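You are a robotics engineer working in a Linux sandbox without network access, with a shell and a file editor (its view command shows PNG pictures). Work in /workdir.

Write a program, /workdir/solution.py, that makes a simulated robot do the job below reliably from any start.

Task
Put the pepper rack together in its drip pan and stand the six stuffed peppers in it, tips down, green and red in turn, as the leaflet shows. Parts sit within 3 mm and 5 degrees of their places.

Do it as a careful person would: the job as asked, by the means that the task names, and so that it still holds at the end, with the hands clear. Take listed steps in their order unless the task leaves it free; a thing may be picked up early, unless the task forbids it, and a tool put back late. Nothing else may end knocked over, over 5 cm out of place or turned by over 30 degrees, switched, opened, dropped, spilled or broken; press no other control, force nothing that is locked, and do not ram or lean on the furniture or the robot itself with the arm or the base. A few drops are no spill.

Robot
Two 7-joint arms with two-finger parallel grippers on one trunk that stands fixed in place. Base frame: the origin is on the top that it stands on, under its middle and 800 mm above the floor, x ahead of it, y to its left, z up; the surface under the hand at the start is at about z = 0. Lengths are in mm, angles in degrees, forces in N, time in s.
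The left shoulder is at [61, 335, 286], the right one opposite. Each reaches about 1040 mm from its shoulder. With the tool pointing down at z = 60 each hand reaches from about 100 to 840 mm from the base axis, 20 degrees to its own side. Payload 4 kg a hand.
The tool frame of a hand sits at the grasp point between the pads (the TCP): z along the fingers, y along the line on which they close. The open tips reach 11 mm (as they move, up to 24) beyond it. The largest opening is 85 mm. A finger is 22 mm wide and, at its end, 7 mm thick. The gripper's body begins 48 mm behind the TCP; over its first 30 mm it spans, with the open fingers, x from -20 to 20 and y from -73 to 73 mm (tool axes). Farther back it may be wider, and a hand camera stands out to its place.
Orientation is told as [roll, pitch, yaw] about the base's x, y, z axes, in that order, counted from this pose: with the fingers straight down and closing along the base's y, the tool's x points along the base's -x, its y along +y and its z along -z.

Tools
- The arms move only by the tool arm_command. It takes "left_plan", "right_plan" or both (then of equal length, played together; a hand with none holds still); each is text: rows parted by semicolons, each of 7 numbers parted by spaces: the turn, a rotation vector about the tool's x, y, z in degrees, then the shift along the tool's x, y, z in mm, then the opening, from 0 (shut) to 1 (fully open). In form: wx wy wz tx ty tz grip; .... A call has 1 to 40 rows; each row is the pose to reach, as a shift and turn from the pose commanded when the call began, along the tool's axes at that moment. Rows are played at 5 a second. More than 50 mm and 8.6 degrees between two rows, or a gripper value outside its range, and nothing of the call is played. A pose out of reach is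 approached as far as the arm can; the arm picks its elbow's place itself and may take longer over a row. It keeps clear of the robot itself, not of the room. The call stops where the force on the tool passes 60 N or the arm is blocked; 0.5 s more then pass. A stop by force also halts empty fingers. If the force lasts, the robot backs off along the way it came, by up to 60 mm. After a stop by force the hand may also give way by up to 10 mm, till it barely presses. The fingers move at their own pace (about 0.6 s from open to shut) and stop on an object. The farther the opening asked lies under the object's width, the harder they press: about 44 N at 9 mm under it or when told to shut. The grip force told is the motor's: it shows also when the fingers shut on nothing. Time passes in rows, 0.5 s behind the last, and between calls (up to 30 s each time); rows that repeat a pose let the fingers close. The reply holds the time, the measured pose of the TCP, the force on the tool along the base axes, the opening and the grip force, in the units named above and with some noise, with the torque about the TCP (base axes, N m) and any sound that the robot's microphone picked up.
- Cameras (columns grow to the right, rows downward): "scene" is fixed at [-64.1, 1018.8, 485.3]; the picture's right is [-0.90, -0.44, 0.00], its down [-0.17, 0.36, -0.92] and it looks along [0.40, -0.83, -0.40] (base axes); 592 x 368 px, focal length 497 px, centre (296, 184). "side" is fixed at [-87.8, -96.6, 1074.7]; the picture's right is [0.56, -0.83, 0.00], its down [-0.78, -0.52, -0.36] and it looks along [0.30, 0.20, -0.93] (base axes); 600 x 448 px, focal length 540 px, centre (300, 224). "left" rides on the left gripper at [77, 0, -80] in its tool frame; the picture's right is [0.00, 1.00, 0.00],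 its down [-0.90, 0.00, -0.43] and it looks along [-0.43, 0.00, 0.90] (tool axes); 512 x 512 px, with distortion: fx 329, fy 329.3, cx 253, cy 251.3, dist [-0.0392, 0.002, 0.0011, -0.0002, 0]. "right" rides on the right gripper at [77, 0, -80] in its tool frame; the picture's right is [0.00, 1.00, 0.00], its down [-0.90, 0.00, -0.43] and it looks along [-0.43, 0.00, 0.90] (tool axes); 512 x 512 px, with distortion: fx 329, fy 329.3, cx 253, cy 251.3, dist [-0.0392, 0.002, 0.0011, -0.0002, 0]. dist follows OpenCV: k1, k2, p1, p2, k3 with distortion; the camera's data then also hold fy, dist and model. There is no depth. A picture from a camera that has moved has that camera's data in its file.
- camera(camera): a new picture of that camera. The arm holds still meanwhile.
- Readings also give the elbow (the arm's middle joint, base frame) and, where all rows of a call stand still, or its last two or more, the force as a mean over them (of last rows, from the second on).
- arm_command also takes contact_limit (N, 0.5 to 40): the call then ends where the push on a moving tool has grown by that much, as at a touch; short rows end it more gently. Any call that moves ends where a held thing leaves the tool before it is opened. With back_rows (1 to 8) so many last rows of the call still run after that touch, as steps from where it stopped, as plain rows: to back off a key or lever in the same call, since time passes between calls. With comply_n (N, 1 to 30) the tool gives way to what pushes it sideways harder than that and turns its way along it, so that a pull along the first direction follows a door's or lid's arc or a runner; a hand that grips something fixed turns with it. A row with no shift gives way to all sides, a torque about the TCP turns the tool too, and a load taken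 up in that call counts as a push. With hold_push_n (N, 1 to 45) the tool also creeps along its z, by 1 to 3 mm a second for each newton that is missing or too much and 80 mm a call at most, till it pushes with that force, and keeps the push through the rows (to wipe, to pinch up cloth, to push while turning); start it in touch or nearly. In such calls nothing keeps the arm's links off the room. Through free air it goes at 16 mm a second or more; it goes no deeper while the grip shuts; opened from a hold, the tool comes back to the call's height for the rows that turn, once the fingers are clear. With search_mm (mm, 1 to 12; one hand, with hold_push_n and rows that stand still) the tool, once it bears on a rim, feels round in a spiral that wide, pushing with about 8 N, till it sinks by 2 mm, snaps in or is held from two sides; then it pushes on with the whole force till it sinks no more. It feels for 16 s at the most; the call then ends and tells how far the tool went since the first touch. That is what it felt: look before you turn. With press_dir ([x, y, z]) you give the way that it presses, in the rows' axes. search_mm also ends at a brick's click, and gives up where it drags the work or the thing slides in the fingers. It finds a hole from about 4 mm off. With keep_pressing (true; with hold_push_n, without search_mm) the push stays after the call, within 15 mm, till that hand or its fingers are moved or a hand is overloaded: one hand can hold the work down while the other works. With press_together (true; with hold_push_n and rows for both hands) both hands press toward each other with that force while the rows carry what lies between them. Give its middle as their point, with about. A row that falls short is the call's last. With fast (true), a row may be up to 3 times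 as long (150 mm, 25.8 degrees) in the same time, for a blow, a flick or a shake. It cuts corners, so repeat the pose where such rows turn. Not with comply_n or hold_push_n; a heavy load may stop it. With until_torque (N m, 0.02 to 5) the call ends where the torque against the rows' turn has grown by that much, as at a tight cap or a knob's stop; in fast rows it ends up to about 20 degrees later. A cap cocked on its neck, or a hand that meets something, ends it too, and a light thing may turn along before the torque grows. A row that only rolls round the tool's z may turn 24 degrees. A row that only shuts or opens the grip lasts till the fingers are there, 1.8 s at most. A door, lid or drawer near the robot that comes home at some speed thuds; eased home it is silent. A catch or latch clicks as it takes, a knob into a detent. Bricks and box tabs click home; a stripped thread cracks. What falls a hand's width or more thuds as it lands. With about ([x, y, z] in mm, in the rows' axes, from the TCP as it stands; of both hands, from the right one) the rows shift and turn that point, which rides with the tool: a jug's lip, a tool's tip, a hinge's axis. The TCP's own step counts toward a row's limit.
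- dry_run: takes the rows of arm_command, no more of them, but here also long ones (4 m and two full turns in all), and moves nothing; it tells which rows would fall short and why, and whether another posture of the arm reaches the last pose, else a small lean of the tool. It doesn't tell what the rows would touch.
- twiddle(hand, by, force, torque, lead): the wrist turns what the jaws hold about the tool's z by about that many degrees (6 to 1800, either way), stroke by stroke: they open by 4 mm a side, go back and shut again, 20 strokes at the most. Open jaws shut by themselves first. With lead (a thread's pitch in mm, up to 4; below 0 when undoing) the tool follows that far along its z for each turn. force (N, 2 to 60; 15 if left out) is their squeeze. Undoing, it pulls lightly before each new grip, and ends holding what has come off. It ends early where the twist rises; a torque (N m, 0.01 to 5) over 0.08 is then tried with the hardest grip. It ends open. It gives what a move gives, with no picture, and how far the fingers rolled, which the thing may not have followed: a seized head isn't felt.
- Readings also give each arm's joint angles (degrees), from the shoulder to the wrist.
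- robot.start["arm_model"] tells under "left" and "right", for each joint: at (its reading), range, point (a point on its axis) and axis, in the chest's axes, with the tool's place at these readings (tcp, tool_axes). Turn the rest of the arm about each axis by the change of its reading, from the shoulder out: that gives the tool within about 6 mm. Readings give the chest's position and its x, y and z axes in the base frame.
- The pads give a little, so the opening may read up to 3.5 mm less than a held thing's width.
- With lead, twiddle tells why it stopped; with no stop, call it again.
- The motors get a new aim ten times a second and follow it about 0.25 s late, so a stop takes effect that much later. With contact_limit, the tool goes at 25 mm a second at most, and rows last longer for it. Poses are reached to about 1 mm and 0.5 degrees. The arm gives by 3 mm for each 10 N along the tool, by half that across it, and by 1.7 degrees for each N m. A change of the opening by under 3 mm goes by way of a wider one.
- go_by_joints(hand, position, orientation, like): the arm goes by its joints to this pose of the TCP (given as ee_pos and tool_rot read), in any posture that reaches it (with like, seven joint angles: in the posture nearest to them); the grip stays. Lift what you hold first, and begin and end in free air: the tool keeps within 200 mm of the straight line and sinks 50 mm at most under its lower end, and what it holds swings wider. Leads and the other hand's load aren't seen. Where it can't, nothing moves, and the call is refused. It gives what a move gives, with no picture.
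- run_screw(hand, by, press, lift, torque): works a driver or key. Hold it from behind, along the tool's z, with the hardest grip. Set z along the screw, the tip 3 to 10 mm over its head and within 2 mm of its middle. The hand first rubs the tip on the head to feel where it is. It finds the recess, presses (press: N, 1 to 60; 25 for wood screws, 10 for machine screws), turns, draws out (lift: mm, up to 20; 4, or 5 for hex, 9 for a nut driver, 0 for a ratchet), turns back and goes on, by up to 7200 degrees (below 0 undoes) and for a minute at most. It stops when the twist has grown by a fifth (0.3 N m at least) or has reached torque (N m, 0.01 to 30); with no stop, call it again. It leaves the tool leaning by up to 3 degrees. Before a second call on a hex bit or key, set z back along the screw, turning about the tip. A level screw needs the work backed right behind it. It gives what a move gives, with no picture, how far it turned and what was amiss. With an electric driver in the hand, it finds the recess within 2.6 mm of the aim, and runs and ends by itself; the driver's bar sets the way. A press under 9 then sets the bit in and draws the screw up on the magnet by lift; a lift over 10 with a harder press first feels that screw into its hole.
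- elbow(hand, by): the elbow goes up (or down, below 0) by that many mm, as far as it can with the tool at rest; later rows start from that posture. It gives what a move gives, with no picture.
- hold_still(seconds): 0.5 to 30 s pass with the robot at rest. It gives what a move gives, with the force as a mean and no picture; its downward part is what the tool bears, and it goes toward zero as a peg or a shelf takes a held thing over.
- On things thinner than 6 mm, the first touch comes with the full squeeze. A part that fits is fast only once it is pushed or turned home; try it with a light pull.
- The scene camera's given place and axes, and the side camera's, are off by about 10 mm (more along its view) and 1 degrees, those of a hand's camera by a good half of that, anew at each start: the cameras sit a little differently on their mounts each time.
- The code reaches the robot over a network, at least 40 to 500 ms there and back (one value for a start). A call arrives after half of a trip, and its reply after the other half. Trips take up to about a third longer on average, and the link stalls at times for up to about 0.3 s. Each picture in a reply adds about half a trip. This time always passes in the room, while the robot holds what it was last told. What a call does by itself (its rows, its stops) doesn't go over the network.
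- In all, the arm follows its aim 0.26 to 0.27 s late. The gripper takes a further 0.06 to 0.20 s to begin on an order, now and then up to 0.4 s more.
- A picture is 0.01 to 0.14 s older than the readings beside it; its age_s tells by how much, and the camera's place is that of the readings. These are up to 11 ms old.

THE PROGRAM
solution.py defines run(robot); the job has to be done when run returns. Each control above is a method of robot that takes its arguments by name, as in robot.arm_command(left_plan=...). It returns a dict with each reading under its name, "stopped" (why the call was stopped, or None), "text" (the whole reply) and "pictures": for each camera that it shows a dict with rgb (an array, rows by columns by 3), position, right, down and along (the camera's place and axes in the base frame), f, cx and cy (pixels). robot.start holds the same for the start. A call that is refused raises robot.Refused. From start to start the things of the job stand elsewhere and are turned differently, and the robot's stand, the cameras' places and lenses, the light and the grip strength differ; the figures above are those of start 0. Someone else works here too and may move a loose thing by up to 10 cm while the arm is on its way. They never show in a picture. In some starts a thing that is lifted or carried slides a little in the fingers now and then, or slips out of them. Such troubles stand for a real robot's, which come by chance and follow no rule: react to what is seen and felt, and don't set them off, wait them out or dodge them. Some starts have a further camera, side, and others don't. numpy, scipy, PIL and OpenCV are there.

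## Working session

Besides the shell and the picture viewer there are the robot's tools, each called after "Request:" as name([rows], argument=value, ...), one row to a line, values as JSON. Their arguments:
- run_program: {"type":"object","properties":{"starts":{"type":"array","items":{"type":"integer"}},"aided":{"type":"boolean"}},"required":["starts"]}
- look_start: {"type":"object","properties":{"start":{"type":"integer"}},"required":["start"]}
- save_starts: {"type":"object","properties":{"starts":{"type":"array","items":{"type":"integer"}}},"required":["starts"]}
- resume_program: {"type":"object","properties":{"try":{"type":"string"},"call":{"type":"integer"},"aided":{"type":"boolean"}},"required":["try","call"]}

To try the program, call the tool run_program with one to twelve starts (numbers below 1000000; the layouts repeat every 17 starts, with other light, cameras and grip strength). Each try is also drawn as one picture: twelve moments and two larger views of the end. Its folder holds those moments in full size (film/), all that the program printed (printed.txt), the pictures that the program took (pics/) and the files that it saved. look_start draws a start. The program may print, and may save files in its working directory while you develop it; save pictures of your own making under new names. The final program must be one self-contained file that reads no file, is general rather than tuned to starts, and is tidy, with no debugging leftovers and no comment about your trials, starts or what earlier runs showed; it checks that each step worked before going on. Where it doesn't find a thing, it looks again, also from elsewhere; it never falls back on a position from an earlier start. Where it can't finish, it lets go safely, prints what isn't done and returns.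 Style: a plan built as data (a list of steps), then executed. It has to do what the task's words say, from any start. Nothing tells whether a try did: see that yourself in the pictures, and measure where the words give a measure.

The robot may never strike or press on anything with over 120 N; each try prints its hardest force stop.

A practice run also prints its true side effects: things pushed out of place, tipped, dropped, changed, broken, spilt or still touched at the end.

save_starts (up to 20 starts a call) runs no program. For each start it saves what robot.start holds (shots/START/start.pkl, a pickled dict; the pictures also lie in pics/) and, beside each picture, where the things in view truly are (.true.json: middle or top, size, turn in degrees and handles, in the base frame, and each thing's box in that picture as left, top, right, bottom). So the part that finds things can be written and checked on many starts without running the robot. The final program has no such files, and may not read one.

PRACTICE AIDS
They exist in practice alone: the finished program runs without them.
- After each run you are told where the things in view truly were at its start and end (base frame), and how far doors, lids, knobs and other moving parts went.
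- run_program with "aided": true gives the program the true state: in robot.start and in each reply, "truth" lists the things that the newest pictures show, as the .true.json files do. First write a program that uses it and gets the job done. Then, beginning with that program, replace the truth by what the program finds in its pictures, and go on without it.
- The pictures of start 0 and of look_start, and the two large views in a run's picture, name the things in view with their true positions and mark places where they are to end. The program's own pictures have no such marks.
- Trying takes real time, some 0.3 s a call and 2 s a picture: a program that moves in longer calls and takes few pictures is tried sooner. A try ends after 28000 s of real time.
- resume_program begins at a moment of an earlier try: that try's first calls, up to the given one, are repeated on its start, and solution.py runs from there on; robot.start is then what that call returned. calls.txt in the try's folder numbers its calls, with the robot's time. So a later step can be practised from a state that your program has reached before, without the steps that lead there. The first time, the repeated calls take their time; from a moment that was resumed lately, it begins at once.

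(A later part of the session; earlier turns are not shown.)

View /workdir/view/a.png

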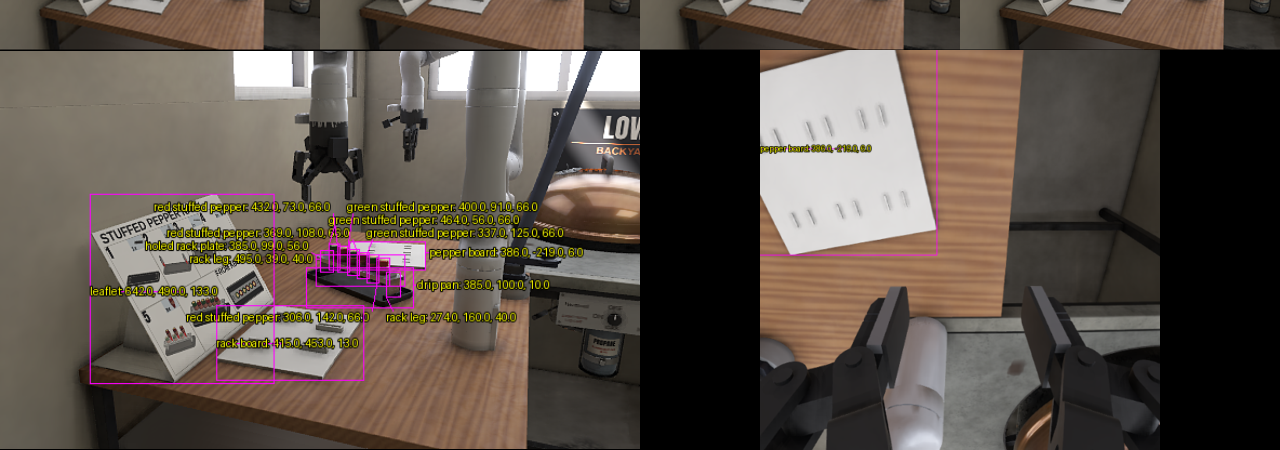

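Request:
run_program(starts=[10000,10001,10002,10003,10004,10005,10006,10007,10008,10009,10010,10011])

```text
start 10000: the program ran to its end; ended at 506 s after 246 calls; force stops 0; side effects: none; picture: runs/031_start10000/film.png
truly, at the start (base frame, mm): drip pan middle [431.0, 6.0, 10.0], turned 131.0 degrees; rack leg middle [293.0, 406.0, 44.0], turned -95.0 degrees; rack leg middle [284.0, 306.0, 44.0], turned -95.0 degrees; holed rack plate middle [320.0, 485.0, 10.0], turned 176.0 degrees; green stuffed pepper middle [334.0, -248.0, 24.0], turned -84.0 degrees; red stuffed pepper middle [341.0, -323.0, 24.0], turned -84.0 degrees; green stuffed pepper middle [456.0, -311.0, 24.0], turned -84.0 degrees; red stuffed pepper middle [349.0, -397.0, 24.0], turned -84.0 degrees; green stuffed pepper middle [463.0, -386.0, 24.0], turned -84.0 degrees; red stuffed pepper middle [448.0, -237.0, 24.0], turned -84.0 degrees; pepper board middle [403.0, -320.0, 6.0], turned -84.0 degrees; leaflet middle [592.0, 390.0, 133.0], turned -90.0 degrees; rack board middle [348.0, 350.0, 13.0], turned -95.0 degrees
truly, at the end (base frame, mm): drip pan middle [431.0, 6.0, 10.0], turned 131.0 degrees; rack leg middle [348.0, 101.0, 40.0], turned 131.0 degrees; rack leg middle [514.0, -89.0, 40.0], turned 131.0 degrees; holed rack plate middle [431.0, 6.0, 56.0], turned 131.0 degrees; green stuffed pepper middle [396.0, 46.0, 66.0], turned 164.0 degrees; red stuffed pepper middle [420.0, 19.0, 66.0], turned 163.0 degrees; green stuffed pepper middle [444.0, -8.0, 66.0], turned 164.0 degrees; red stuffed pepper middle [373.0, 73.0, 66.0], turned 163.0 degrees; green stuffed pepper middle [491.0, -62.0, 66.0], turned -17.0 degrees; red stuffed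 pepper middle [467.0, -35.0, 66.0], turned 162.0 degrees; rack board middle [348.0, 350.0, 13.0], turned -95.0 degrees; pepper board middle [403.0, -320.0, 6.0], turned -84.0 degrees; leaflet middle [592.0, 390.0, 133.0], turned -90.0 degrees

start 10001: the program ran to its end; ended at 530 s after 249 calls; force stops 0; side effects: none; picture: runs/031_start10001/film.png
truly, at the start (base frame, mm): drip pan middle [457.0, 79.0, 10.0], turned -179.0 degrees; rack leg middle [333.0, 444.0, 44.0], turned -102.0 degrees; rack leg middle [313.0, 347.0, 44.0], turned -102.0 degrees; holed rack plate middle [431.0, 373.0, 22.0], turned -102.0 degrees; green stuffed pepper middle [430.0, -124.0, 24.0], turned -120.0 degrees; red stuffed pepper middle [393.0, -189.0, 24.0], turned -120.0 degrees; green stuffed pepper middle [493.0, -246.0, 24.0], turned -120.0 degrees; red stuffed pepper middle [356.0, -254.0, 24.0], turned -120.0 degrees; green stuffed pepper middle [456.0, -311.0, 24.0], turned -120.0 degrees; red stuffed pepper middle [530.0, -181.0, 24.0], turned -120.0 degrees; pepper board middle [446.0, -222.0, 6.0], turned -120.0 degrees; rack board middle [382.0, 383.0, 13.0], turned -102.0 degrees
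truly, at the end (base frame, mm): drip pan middle [457.0, 79.0, 10.0], turned -179.0 degrees; rack leg middle [331.0, 77.0, 40.0], turned -179.0 degrees; rack leg middle [583.0, 82.0, 40.0], turned -179.0 degrees; holed rack plate middle [457.0, 80.0, 56.0], turned -179.0 degrees; green stuffed pepper middle [366.0, 79.0, 66.0], turned 172.0 degrees; red stuffed pepper middle [474.0, 81.0, 66.0], turned -166.0 degrees; green stuffed pepper middle [439.0, 79.0, 66.0], turned -167.0 degrees; red stuffed pepper middle [547.0, 82.0, 66.0], turned -146.0 degrees; green stuffed pepper middle [510.0, 82.0, 66.0], turned 174.0 degrees; red stuffed pepper middle [402.0, 79.0, 66.0], turned -167.0 degrees; rack board middle [382.0, 383.0, 13.0], turned -102.0 degrees; pepper board middle [446.0, -222.0, 6.0], turned -120.0 degrees; leaflet middle [637.0, 485.0, 133.0], turned -89.0 degrees

start 10002: the program ran to its end; ended at 498 s after 250 calls; force stops 0; side effects: none; picture: runs/031_start10002/film.png
truly, at the start (base frame, mm): drip pan middle [247.0, 102.0, 10.0], turned -138.0 degrees; rack leg middle [236.0, 523.0, 44.0], turned -88.0 degrees; rack leg middle [239.0, 423.0, 44.0], turned -88.0 degrees; holed rack plate middle [347.0, 477.0, 22.0], turned -88.0 degrees; green stuffed pepper middle [284.0, -143.0, 24.0], turned -100.0 degrees; red stuffed pepper middle [272.0, -217.0, 24.0], turned -100.0 degrees; green stuffed pepper middle [385.0, -236.0, 24.0], turned -100.0 degrees; red stuffed pepper middle [259.0, -291.0, 24.0], turned -100.0 degrees; green stuffed pepper middle [373.0, -310.0, 24.0], turned -100.0 degrees; red stuffed pepper middle [398.0, -162.0, 24.0], turned -100.0 degrees; pepper board middle [333.0, -230.0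, 6.0], turned -100.0 degrees; leaflet middle [544.0, 465.0, 133.0], turned -89.0 degrees
truly, at the end (base frame, mm): drip pan middle [247.0, 102.0, 10.0], turned -138.0 degrees; rack leg middle [154.0, 17.0, 40.0], turned -138.0 degrees; rack leg middle [340.0, 187.0, 40.0], turned -138.0 degrees; holed rack plate middle [248.0, 102.0, 56.0], turned 42.0 degrees; green stuffed pepper middle [235.0, 90.0, 66.0], turned 77.0 degrees; red stuffed pepper middle [262.0, 114.0, 66.0], turned 56.0 degrees; green stuffed pepper middle [181.0, 42.0, 66.0], turned 77.0 degrees; red stuffed pepper middle [314.0, 162.0, 66.0], turned -143.0 degrees; green stuffed pepper middle [288.0, 138.0, 66.0], turned -148.0 degrees; red stuffed pepper middle [207.0, 66.0, 66.0], turned 57.0 degrees; leaflet middle [544.0, 465.0, 133.0], turned -89.0 degrees; rack board middle [297.0, 476.0, 13.0], turned -88.0 degrees; pepper board middle [333.0, -229.0, 6.0], turned -100.0 degrees

start 10003: the program ran to its end; ended at 606 s after 248 calls; force stops 0; side effects: none; picture: runs/031_start10003/film.png
truly, at the start (base frame, mm): drip pan middle [371.0, 71.0, 10.0], turned -5.0 degrees; rack leg middle [233.0, 453.0, 44.0], turned -85.0 degrees; rack leg middle [243.0, 354.0, 44.0], turned -85.0 degrees; holed rack plate middle [214.0, 202.0, 6.0], turned 175.0 degrees; green stuffed pepper middle [229.0, -208.0, 24.0], turned -73.0 degrees; red stuffed pepper middle [251.0, -280.0, 24.0], turned -73.0 degrees; green stuffed pepper middle [361.0, -247.0, 24.0], turned -73.0 degrees; red stuffed pepper middle [273.0, -352.0, 24.0], turned -73.0 degrees; green stuffed pepper middle [383.0, -319.0, 24.0], turned -73.0 degrees; red stuffed pepper middle [340.0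, -175.0, 24.0], turned -73.0 degrees; pepper board middle [311.0, -265.0, 6.0], turned -73.0 degrees
truly, at the end (base frame, mm): drip pan middle [371.0, 71.0, 10.0], turned -5.0 degrees; rack leg middle [245.0, 81.0, 40.0], turned 175.0 degrees; rack leg middle [496.0, 60.0, 40.0], turned -5.0 degrees; holed rack plate middle [371.0, 70.0, 56.0], turned 175.0 degrees; green stuffed pepper middle [316.0, 74.0, 66.0], turned 27.0 degrees; red stuffed pepper middle [281.0, 77.0, 66.0], turned -172.0 degrees; green stuffed pepper middle [388.0, 68.0, 66.0], turned 27.0 degrees; red stuffed pepper middle [352.0, 71.0, 66.0], turned -173.0 degrees; green stuffed pepper middle [460.0, 62.0, 66.0], turned -153.0 degrees; red stuffed pepper middle [425.0, 66.0, 66.0], turned 7.0 degrees; leaflet middle [553.0, 436.0, 133.0], turned -90.0 degrees; rack board middle [298.0, 410.0, 13.0], turned -85.0 degrees; pepper board middle [311.0, -264.0, 6.0], turned -73.0 degrees

start 10004: the program ran to its end; ended at 513 s after 250 calls; force stops 0; side effects: none; picture: runs/031_start10004/film.png
truly, at the start (base frame, mm): drip pan middle [505.0, 51.0, 10.0], turned 158.0 degrees; rack leg middle [328.0, 418.0, 44.0], turned -94.0 degrees; rack leg middle [321.0, 318.0, 44.0], turned -94.0 degrees; holed rack plate middle [434.0, 360.0, 22.0], turned -94.0 degrees; green stuffed pepper middle [277.0, -256.0, 24.0], turned -88.0 degrees; red stuffed pepper middle [280.0, -331.0, 24.0], turned -88.0 degrees; green stuffed pepper middle [395.0, -327.0, 24.0], turned -88.0 degrees; red stuffed pepper middle [283.0, -406.0, 24.0], turned -88.0 degrees; green stuffed pepper middle [398.0, -402.0, 24.0], turned -88.0 degrees; red stuffed pepper middle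 [392.0, -252.0, 24.0], turned -88.0 degrees; pepper board middle [342.0, -332.0, 6.0], turned -88.0 degrees; rack board middle [384.0, 364.0, 13.0], turned -94.0 degrees; leaflet middle [642.0, 390.0, 133.0], turned -90.0 degrees
truly, at the end (base frame, mm): drip pan middle [505.0, 51.0, 10.0], turned 158.0 degrees; rack leg middle [388.0, 97.0, 40.0], turned 158.0 degrees; rack leg middle [622.0, 5.0, 40.0], turned -22.0 degrees; holed rack plate middle [505.0, 50.0, 56.0], turned 159.0 degrees; green stuffed pepper middle [454.0, 69.0, 66.0], turned -169.0 degrees; red stuffed pepper middle [488.0, 57.0, 66.0], turned 172.0 degrees; green stuffed pepper middle [521.0, 44.0, 66.0], turned 151.0 degrees; red stuffed pepper middle [421.0, 83.0, 66.0], turned 171.0 degrees; green stuffed pepper middle [589.0, 17.0, 66.0], turned 151.0 degrees; red stuffed pepper middle [555.0, 31.0, 66.0], turned 171.0 degrees; rack board middle [384.0, 364.0, 13.0], turned -94.0 degrees; pepper board middle [342.0, -332.0, 6.0], turned -88.0 degrees; leaflet middle [642.0, 390.0, 133.0], turned -90.0 degrees

start 10005: the program ran to its end; ended at 539 s after 251 calls; force stops 0; side effects: none; picture: runs/031_start10005/film.png
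truly, at the start (base frame, mm): drip pan middle [396.0, 37.0, 10.0], turned 147.0 degrees; rack leg middle [230.0, 466.0, 44.0], turned -77.0 degrees; rack leg middle [253.0, 368.0, 44.0], turned -77.0 degrees; holed rack plate middle [349.0, 442.0, 22.0], turned -77.0 degrees; green stuffed pepper middle [323.0, -210.0, 24.0], turned -86.0 degrees; red stuffed pepper middle [328.0, -285.0, 24.0], turned -86.0 degrees; green stuffed pepper middle [443.0, -278.0, 24.0], turned -86.0 degrees; red stuffed pepper middle [333.0, -360.0, 24.0], turned -86.0 degrees; green stuffed pepper middle [447.0, -353.0, 24.0], turned -86.0 degrees; red stuffed pepper middle [438.0, -203.0, 24.0], turned -86.0 degrees; pepper board middle [390.0, -284.0, 6.0], turned -86.0 degrees; leaflet middle [569.0, 417.0, 133.0], turned -87.0 degrees
truly, at the end (base frame, mm): drip pan middle [396.0, 36.0, 10.0], turned 147.0 degrees; rack leg middle [290.0, 104.0, 40.0], turned 147.0 degrees; rack leg middle [502.0, -32.0, 40.0], turned -33.0 degrees; holed rack plate middle [397.0, 37.0, 56.0], turned 147.0 degrees; green stuffed pepper middle [351.0, 65.0, 66.0], turned 140.0 degrees; red stuffed pepper middle [380.0, 46.0, 66.0], turned 1.0 degrees; green stuffed pepper middle [473.0, -12.0, 66.0], turned 140.0 degrees; red stuffed pepper middle [320.0, 85.0, 66.0], turned 160.0 degrees; green stuffed pepper middle [412.0, 27.0, 66.0], turned 140.0 degrees; red stuffed pepper middle [443.0, 7.0, 66.0], turned 140.0 degrees; leaflet middle [569.0, 417.0, 133.0], turned -87.0 degrees; rack board middle [300.0, 431.0, 13.0], turned -77.0 degrees; pepper board middle [390.0, -284.0, 6.0], turned -86.0 degrees

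start 10006: the program ran to its end; ended at 505 s after 243 calls; force stops 0; side effects: none; picture: runs/031_start10006/film.png
truly, at the start (base frame, mm): drip pan middle [483.0, -93.0, 10.0], turned 59.0 degrees; rack leg middle [340.0, 295.0, 44.0], turned -90.0 degrees; rack leg middle [340.0, 195.0, 44.0], turned -90.0 degrees; holed rack plate middle [306.0, 56.0, 6.0], turned -7.0 degrees; green stuffed pepper middle [399.0, -329.0, 24.0], turned -88.0 degrees; red stuffed pepper middle [402.0, -404.0, 24.0], turned -88.0 degrees; green stuffed pepper middle [517.0, -399.0, 24.0], turned -88.0 degrees; red stuffed pepper middle [406.0, -479.0, 24.0], turned -88.0 degrees; green stuffed pepper middle [521.0, -474.0, 24.0], turned -88.0 degrees; red stuffed pepper middle [514.0, -324.0, 24.0], turned -88.0 degrees; pepper board middle [464.0, -404.0, 6.0], turned -88.0 degrees; leaflet middle [642.0, 290.0, 133.0], turned -90.0 degrees; rack board middle [400.0, 245.0, 13.0], turned -90.0 degrees
truly, at the end (base frame, mm): drip pan middle [483.0, -93.0, 10.0], turned 59.0 degrees; rack leg middle [548.0, 15.0, 40.0], turned -121.0 degrees; rack leg middle [418.0, -201.0, 40.0], turned -121.0 degrees; holed rack plate middle [483.0, -94.0, 56.0], turned 59.0 degrees; green stuffed pepper middle [510.0, -48.0, 66.0], turned -108.0 degrees; red stuffed pepper middle [491.0, -79.0, 66.0], turned -126.0 degrees; green stuffed pepper middle [436.0, -171.0, 66.0], turned 51.0 degrees; red stuffed pepper middle [528.0, -17.0, 66.0], turned -106.0 degrees; green stuffed pepper middle [473.0, -108.0, 66.0], turned -128.0 degrees; red stuffed pepper middle [454.0, -140.0, 66.0], turned -128.0 degrees; pepper board middle [464.0, -404.0, 6.0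], turned -88.0 degrees; rack board middle [400.0, 245.0, 13.0], turned -90.0 degrees; leaflet middle [642.0, 290.0, 133.0], turned -90.0 degrees

start 10007: the program ran to its end; ended at 546 s after 251 calls; force stops 0; side effects: none; picture: runs/031_start10007/film.png
truly, at the start (base frame, mm): drip pan middle [385.0, 100.0, 10.0], turned -29.0 degrees; rack leg middle [354.0, 503.0, 44.0], turned -89.0 degrees; rack leg middle [356.0, 403.0, 44.0], turned -89.0 degrees; holed rack plate middle [465.0, 456.0, 22.0], turned -89.0 degrees; green stuffed pepper middle [312.0, -154.0, 24.0], turned -80.0 degrees; red stuffed pepper middle [325.0, -227.0, 24.0], turned -80.0 degrees; green stuffed pepper middle [438.0, -207.0, 24.0], turned -80.0 degrees; red stuffed pepper middle [338.0, -301.0, 24.0], turned -80.0 degrees; green stuffed pepper middle [451.0, -281.0, 24.0], turned -80.0 degrees; red stuffed pepper middle [425.0, -134.0, 24.0], turned -80.0 degrees; pepper board middle [386.0, -220.0, 6.0], turned -80.0 degrees
truly, at the end (base frame, mm): drip pan middle [385.0, 100.0, 10.0], turned -29.0 degrees; rack leg middle [274.0, 160.0, 40.0], turned 151.0 degrees; rack leg middle [495.0, 39.0, 40.0], turned -29.0 degrees; holed rack plate middle [385.0, 100.0, 56.0], turned 151.0 degrees; green stuffed pepper middle [338.0, 125.0, 66.0], turned 143.0 degrees; red stuffed pepper middle [368.0, 108.0, 66.0], turned -16.0 degrees; green stuffed pepper middle [401.0, 90.0, 66.0], turned 143.0 degrees; red stuffed pepper middle [305.0, 143.0, 66.0], turned 3.0 degrees; green stuffed pepper middle [463.0, 57.0, 66.0], turned 162.0 degrees; red stuffed pepper middle [433.0, 73.0, 66.0], turned 143.0 degrees; rack board middle [415.0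, 454.0, 13.0], turned -89.0 degrees; pepper board middle [386.0, -220.0, 6.0], turned -80.0 degrees; leaflet middle [642.0, 490.0, 133.0], turned -90.0 degrees

start 10008: the program ran to its end; ended at 613 s after 291 calls; force stops 0; side effects: none; picture: runs/031_start10008/film.png
truly, at the start (base frame, mm): drip pan middle [450.0, 101.0, 10.0], turned 11.0 degrees; rack leg middle [303.0, 519.0, 44.0], turned -102.0 degrees; rack leg middle [282.0, 421.0, 44.0], turned -102.0 degrees; holed rack plate middle [368.0, 229.0, 6.0], turned -6.0 degrees; green stuffed pepper middle [292.0, -155.0, 24.0], turned -92.0 degrees; red stuffed pepper middle [289.0, -230.0, 24.0], turned -92.0 degrees; green stuffed pepper middle [404.0, -234.0, 24.0], turned -92.0 degrees; red stuffed pepper middle [287.0, -305.0, 24.0], turned -92.0 degrees; green stuffed pepper middle [401.0, -309.0, 24.0], turned -92.0 degrees; red stuffed pepper middle [407.0, -159.0, 24.0], turned -92.0 degrees; pepper board middle [351.0, -235.0, 6.0], turned -92.0 degrees; leaflet middle [628.0, 463.0, 133.0], turned -90.0 degrees; rack board middle [351.0, 457.0, 13.0], turned -102.0 degrees
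truly, at the end (base frame, mm): drip pan middle [450.0, 101.0, 10.0], turned 11.0 degrees; rack leg middle [326.0, 76.0, 40.0], turned -169.0 degrees; rack leg middle [573.0, 126.0, 40.0], turned -169.0 degrees; holed rack plate middle [450.0, 100.0, 56.0], turned 12.0 degrees; green stuffed pepper middle [503.0, 111.0, 66.0], turned 46.0 degrees; red stuffed pepper middle [467.0, 104.0, 66.0], turned 42.0 degrees; green stuffed pepper middle [362.0, 82.0, 66.0], turned 44.0 degrees; red stuffed pepper middle [538.0, 118.0, 66.0], turned 46.0 degrees; green stuffed pepper middle [431.0, 96.0, 66.0], turned 41.0 degrees; red stuffed pepper middle [396.0, 90.0, 66.0], turned 24.0 degrees; rack board middle [351.0, 458.0, 13.0], turned -102.0 degrees; pepper board middle [351.0, -233.0, 6.0], turned -92.0 degrees; leaflet middle [628.0, 463.0, 133.0], turned -90.0 degrees
stand leg 2 in its socket: the leg slipped out of the left hand

start 10009: the program ran to its end; ended at 221 s after 84 calls; force stops 0; side effects: none; picture: runs/031_start10009/film.png
truly, at the start (base frame, mm): drip pan middle [502.0, 106.0, 10.0], turned 41.0 degrees; rack leg middle [341.0, 514.0, 44.0], turned -98.0 degrees; rack leg middle [327.0, 415.0, 44.0], turned -98.0 degrees; holed rack plate middle [309.0, 470.0, 14.0], turned 171.0 degrees; green stuffed pepper middle [369.0, -150.0, 24.0], turned -99.0 degrees; red stuffed pepper middle [356.0, -224.0, 24.0], turned -99.0 degrees; green stuffed pepper middle [470.0, -243.0, 24.0], turned -99.0 degrees; red stuffed pepper middle [344.0, -298.0, 24.0], turned -99.0 degrees; green stuffed pepper middle [458.0, -317.0, 24.0], turned -99.0 degrees; red stuffed pepper middle [482.0, -169.0, 24.0], turned -99.0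 degrees; pepper board middle [417.0, -237.0, 6.0], turned -99.0 degrees; rack board middle [394.0, 456.0, 13.0], turned -98.0 degrees; leaflet middle [642.0, 490.0, 133.0], turned -90.0 degrees
truly, at the end (base frame, mm): drip pan middle [502.0, 106.0, 10.0], turned 41.0 degrees; rack leg middle [341.0, 514.0, 44.0], turned -98.0 degrees; rack leg middle [327.0, 415.0, 44.0], turned -98.0 degrees; holed rack plate middle [309.0, 470.0, 14.0], turned 171.0 degrees; green stuffed pepper middle [369.0, -150.0, 24.0], turned -99.0 degrees; red stuffed pepper middle [356.0, -224.0, 24.0], turned -99.0 degrees; green stuffed pepper middle [470.0, -243.0, 24.0], turned -99.0 degrees; red stuffed pepper middle [344.0, -298.0, 24.0], turned -99.0 degrees; green stuffed pepper middle [458.0, -317.0, 24.0], turned -99.0 degrees; red stuffed pepper middle [482.0, -169.0, 24.0], turned -99.0 degrees; rack board middle [394.0, 456.0, 13.0], turned -98.0 degrees; leaflet middle [642.0, 490.0, 133.0], turned -90.0 degrees; pepper board middle [417.0, -237.0, 6.0], turned -99.0 degrees
stand leg 1 in its socket: the left arm cannot reach its goal
stand leg 1 in its socket: the left arm cannot reach its goal
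stand leg 1 in its socket: the left arm cannot reach its goal
stand leg 1 in its socket: the left arm cannot reach its goal
stand leg 1 in its socket: the left arm cannot reach its goal
stand leg 1 in its socket: the left arm cannot reach its goal
stand leg 1 in its socket: the left arm cannot reach its goal
stand leg 1 in its socket: the left arm cannot reach its goal
stand leg 1 in its socket: the left arm cannot reach its goal
not done: stand leg 1 in its socket
not done: stand leg 2 in its socket
not done: lay the plate over the tabs
not done: stand a green pepper in hole 1
not done: stand a green pepper in hole 3
not done: stand a green pepper in hole 5
not done: stand a red pepper in hole 2
not done: stand a red pepper in hole 4
not done: stand a red pepper in hole 6

start 10010: the program ran to its end; ended at 513 s after 245 calls; force stops 0; side effects: none; picture: runs/031_start10010/film.png
truly, at the start (base frame, mm): drip pan middle [233.0, 29.0, 10.0], turned -90.0 degrees; rack leg middle [226.0, 402.0, 44.0], turned -85.0 degrees; rack leg middle [236.0, 302.0, 44.0], turned -85.0 degrees; holed rack plate middle [366.0, 180.0, 15.0], turned 98.0 degrees; green stuffed pepper middle [217.0, -257.0, 24.0], turned -87.0 degrees; red stuffed pepper middle [221.0, -332.0, 24.0], turned -87.0 degrees; green stuffed pepper middle [336.0, -326.0, 24.0], turned -87.0 degrees; red stuffed pepper middle [225.0, -407.0, 24.0], turned -87.0 degrees; green stuffed pepper middle [340.0, -401.0, 24.0], turned -87.0 degrees; red stuffed pepper middle [332.0, -251.0, 24.0], turned -87.0 degrees; pepper board middle [283.0, -332.0, 6.0], turned -87.0 degrees
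truly, at the end (base frame, mm): drip pan middle [233.0, 29.0, 10.0], turned -90.0 degrees; rack leg middle [233.0, 155.0, 40.0], turned -90.0 degrees; rack leg middle [233.0, -97.0, 40.0], turned -90.0 degrees; holed rack plate middle [233.0, 28.0, 56.0], turned 90.0 degrees; green stuffed pepper middle [234.0, 83.0, 66.0], turned 125.0 degrees; red stuffed pepper middle [234.0, 119.0, 66.0], turned 123.0 degrees; green stuffed pepper middle [233.0, 11.0, 66.0], turned 121.0 degrees; red stuffed pepper middle [233.0, 47.0, 66.0], turned 102.0 degrees; green stuffed pepper middle [233.0, -62.0, 66.0], turned 103.0 degrees; red stuffed pepper middle [234.0, -25.0, 66.0], turned 123.0 degrees; leaflet middle [534.0, 389.0, 133.0], turned -88.0 degrees; rack board middle [291.0, 358.0, 13.0], turned -85.0 degrees; pepper board middle [283.0, -332.0, 6.0], turned -87.0 degrees

start 10011: the program ran to its end; ended at 552 s after 249 calls; force stops 0; side effects: none; picture: runs/031_start10011/film.png
truly, at the start (base frame, mm): drip pan middle [328.0, -40.0, 10.0], turned 94.0 degrees; rack leg middle [290.0, 347.0, 44.0], turned -90.0 degrees; rack leg middle [291.0, 247.0, 44.0], turned -90.0 degrees; holed rack plate middle [400.0, 298.0, 22.0], turned -90.0 degrees; green stuffed pepper middle [237.0, -299.0, 24.0], turned -89.0 degrees; red stuffed pepper middle [238.0, -374.0, 24.0], turned -89.0 degrees; green stuffed pepper middle [353.0, -372.0, 24.0], turned -89.0 degrees; red stuffed pepper middle [239.0, -449.0, 24.0], turned -89.0 degrees; green stuffed pepper middle [354.0, -447.0, 24.0], turned -89.0 degrees; red stuffed pepper middle [352.0, -297.0, 24.0], turned -89.0 degrees; pepper board middle [300.0, -376.0, 6.0], turned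 -89.0 degrees; leaflet middle [591.0, 297.0, 133.0], turned -93.0 degrees
truly, at the end (base frame, mm): drip pan middle [328.0, -40.0, 10.0], turned 94.0 degrees; rack leg middle [318.0, 86.0, 40.0], turned -86.0 degrees; rack leg middle [337.0, -165.0, 40.0], turned -86.0 degrees; holed rack plate middle [327.0, -40.0, 56.0], turned 94.0 degrees; green stuffed pepper middle [323.0, 15.0, 66.0], turned -94.0 degrees; red stuffed pepper middle [326.0, -22.0, 66.0], turned -73.0 degrees; green stuffed pepper middle [329.0, -57.0, 66.0], turned -94.0 degrees; red stuffed pepper middle [321.0, 51.0, 66.0], turned -74.0 degrees; green stuffed pepper middle [335.0, -131.0, 66.0], turned 125.0 degrees; red stuffed pepper middle [331.0, -94.0, 66.0], turned -94.0 degrees; pepper board middle [300.0, -375.0, 6.0], turned -89.0 degrees; rack board middle [350.0, 297.0, 13.0], turned -90.0 degrees; leaflet middle [591.0, 297.0, 133.0], turned -93.0 degrees
```

```bash
cd /workdir && ls && ls src tools && ls runs 2>/dev/null | tail; wc -l src/* solution.py
```

```text
pics
runs
shots
solution.py
src
src_bak_0015
src_bak_0130
src_bak_0300
src_bak_2005
src_bak_2216
start0
tools
view
src:
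10_geometry.py
20_chain.py
30_vision.py
40_arm.py
50_parts.py
60_search.py
70_table.py
80_job.py
90_plan.py

tools:
build.py
bundle.py
cal.py
chk.py
collect.py
dev.py
drop.py
drop_lp.py
drop_p.py
ed.py
errs.py
explore_lib.py
final.py
final2.py
fit_pan.py
fit_pan2.py
fit_pan3.py
fits.py
held.py
ih.py
inhand.py
kin0.py
leads.py
lint.py
load.py
model.py
mont.py
moved.py
pairs.py
rec.py
resume.py
same.py
short.py
skew.py
t.py
tr.sh
truth_table.py
un.py
vis0.py
031_start10002
031_start10003
031_start10004
031_start10005
031_start10006
031_start10007
031_start10008
031_start10009
031_start10010
031_start10011
   107 src/10_geometry.py
   119 src/20_chain.py
   260 src/30_vision.py
   263 src/40_arm.py
   229 src/50_parts.py
   276 src/60_search.py
   257 src/70_table.py
   402 src/80_job.py
    55 src/90_plan.py
  1949 solution.py
  3917 total
```

```bash
cd /workdir && ls runs/031_start10009 runs/031_start10009/* | head -60; cat runs/031_start10009/printed.txt; cat runs/031_start10009/calls.txt | head -50
```

```text
runs/031_start10009/calls.txt
runs/031_start10009/film.png
runs/031_start10009/printed.txt
runs/031_start10009/solution.py

runs/031_start10009:
calls.txt
film
film.png
pics
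printed.txt
solution.py

runs/031_start10009/film:
00_0s.png
01_21s.png
02_33s.png
03_56s.png
04_71s.png
05_90s.png
06_110s.png
07_131s.png
08_151s.png
09_173s.png
10_194s.png
11_221s.png

runs/031_start10009/pics:
000_left.json
000_left.png
000_right.json
000_right.png
000_scene.json
000_scene.png
000_side.json
000_side.png
002_right.json
002_right.png
005_left.json
005_left.png
007_left.json
007_left.png
010_right.json
010_right.png
012_right.json
012_right.png
020_left.json
020_left.png
023_left.json
023_left.png
026_right.json
026_right.png
028_left.json
028_left.png
031_left.json
031_left.png
034_left.json
034_left.png
036_right.json
036_right.png
stand leg 1 in its socket: the left arm cannot reach its goal
stand leg 1 in its socket: the left arm cannot reach its goal
stand leg 1 in its socket: the left arm cannot reach its goal
stand leg 1 in its socket: the left arm cannot reach its goal
stand leg 1 in its socket: the left arm cannot reach its goal
stand leg 1 in its socket: the left arm cannot reach its goal
stand leg 1 in its socket: the left arm cannot reach its goal
stand leg 1 in its socket: the left arm cannot reach its goal
stand leg 1 in its socket: the left arm cannot reach its goal
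not done: stand leg 1 in its socket
not done: stand leg 2 in its socket
not done: lay the plate over the tabs
not done: stand a green pepper in hole 1
not done: stand a green pepper in hole 3
not done: stand a green pepper in hole 5
not done: stand a red pepper in hole 2
not done: stand a red pepper in hole 4
not done: stand a red pepper in hole 6
1 2.8 s arm_command
2 2.8 s camera
3 5.6 s arm_command
4 5.7 s camera
5 8.7 s arm_command
6 8.7 s camera
7 20.8 s arm_command
8 20.9 s camera
9 24.5 s arm_command
10 24.5 s camera
11 26.9 s go_by_joints
12 27.9 s hold_still
13 33.0 s go_by_joints
14 34.1 s hold_still
15 37.1 s arm_command
16 37.2 s camera
17 40.8 s arm_command
18 40.8 s camera
19 55.7 s arm_command
20 55.7 s camera
21 59.0 s arm_command
22 59.0 s camera
23 62.6 s arm_command
24 62.6 s camera
25 71.2 s arm_command
26 71.3 s camera
27 74.8 s arm_command
28 74.9 s camera
29 78.5 s arm_command
30 78.6 s camera
31 81.6 s arm_command
32 81.6 s camera
33 90.0 s arm_command
34 90.0 s camera
35 93.7 s arm_command
36 93.8 s camera
37 97.6 s arm_command
38 97.7 s camera
39 100.7 s arm_command
40 100.8 s camera
41 109.8 s arm_command
42 109.9 s camera
43 114.0 s arm_command
44 114.0 s camera
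45 116.8 s arm_command
46 116.9 s camera
47 120.0 s arm_command
48 120.0 s camera
49 131.4 s arm_command
50 131.4 s camera
```

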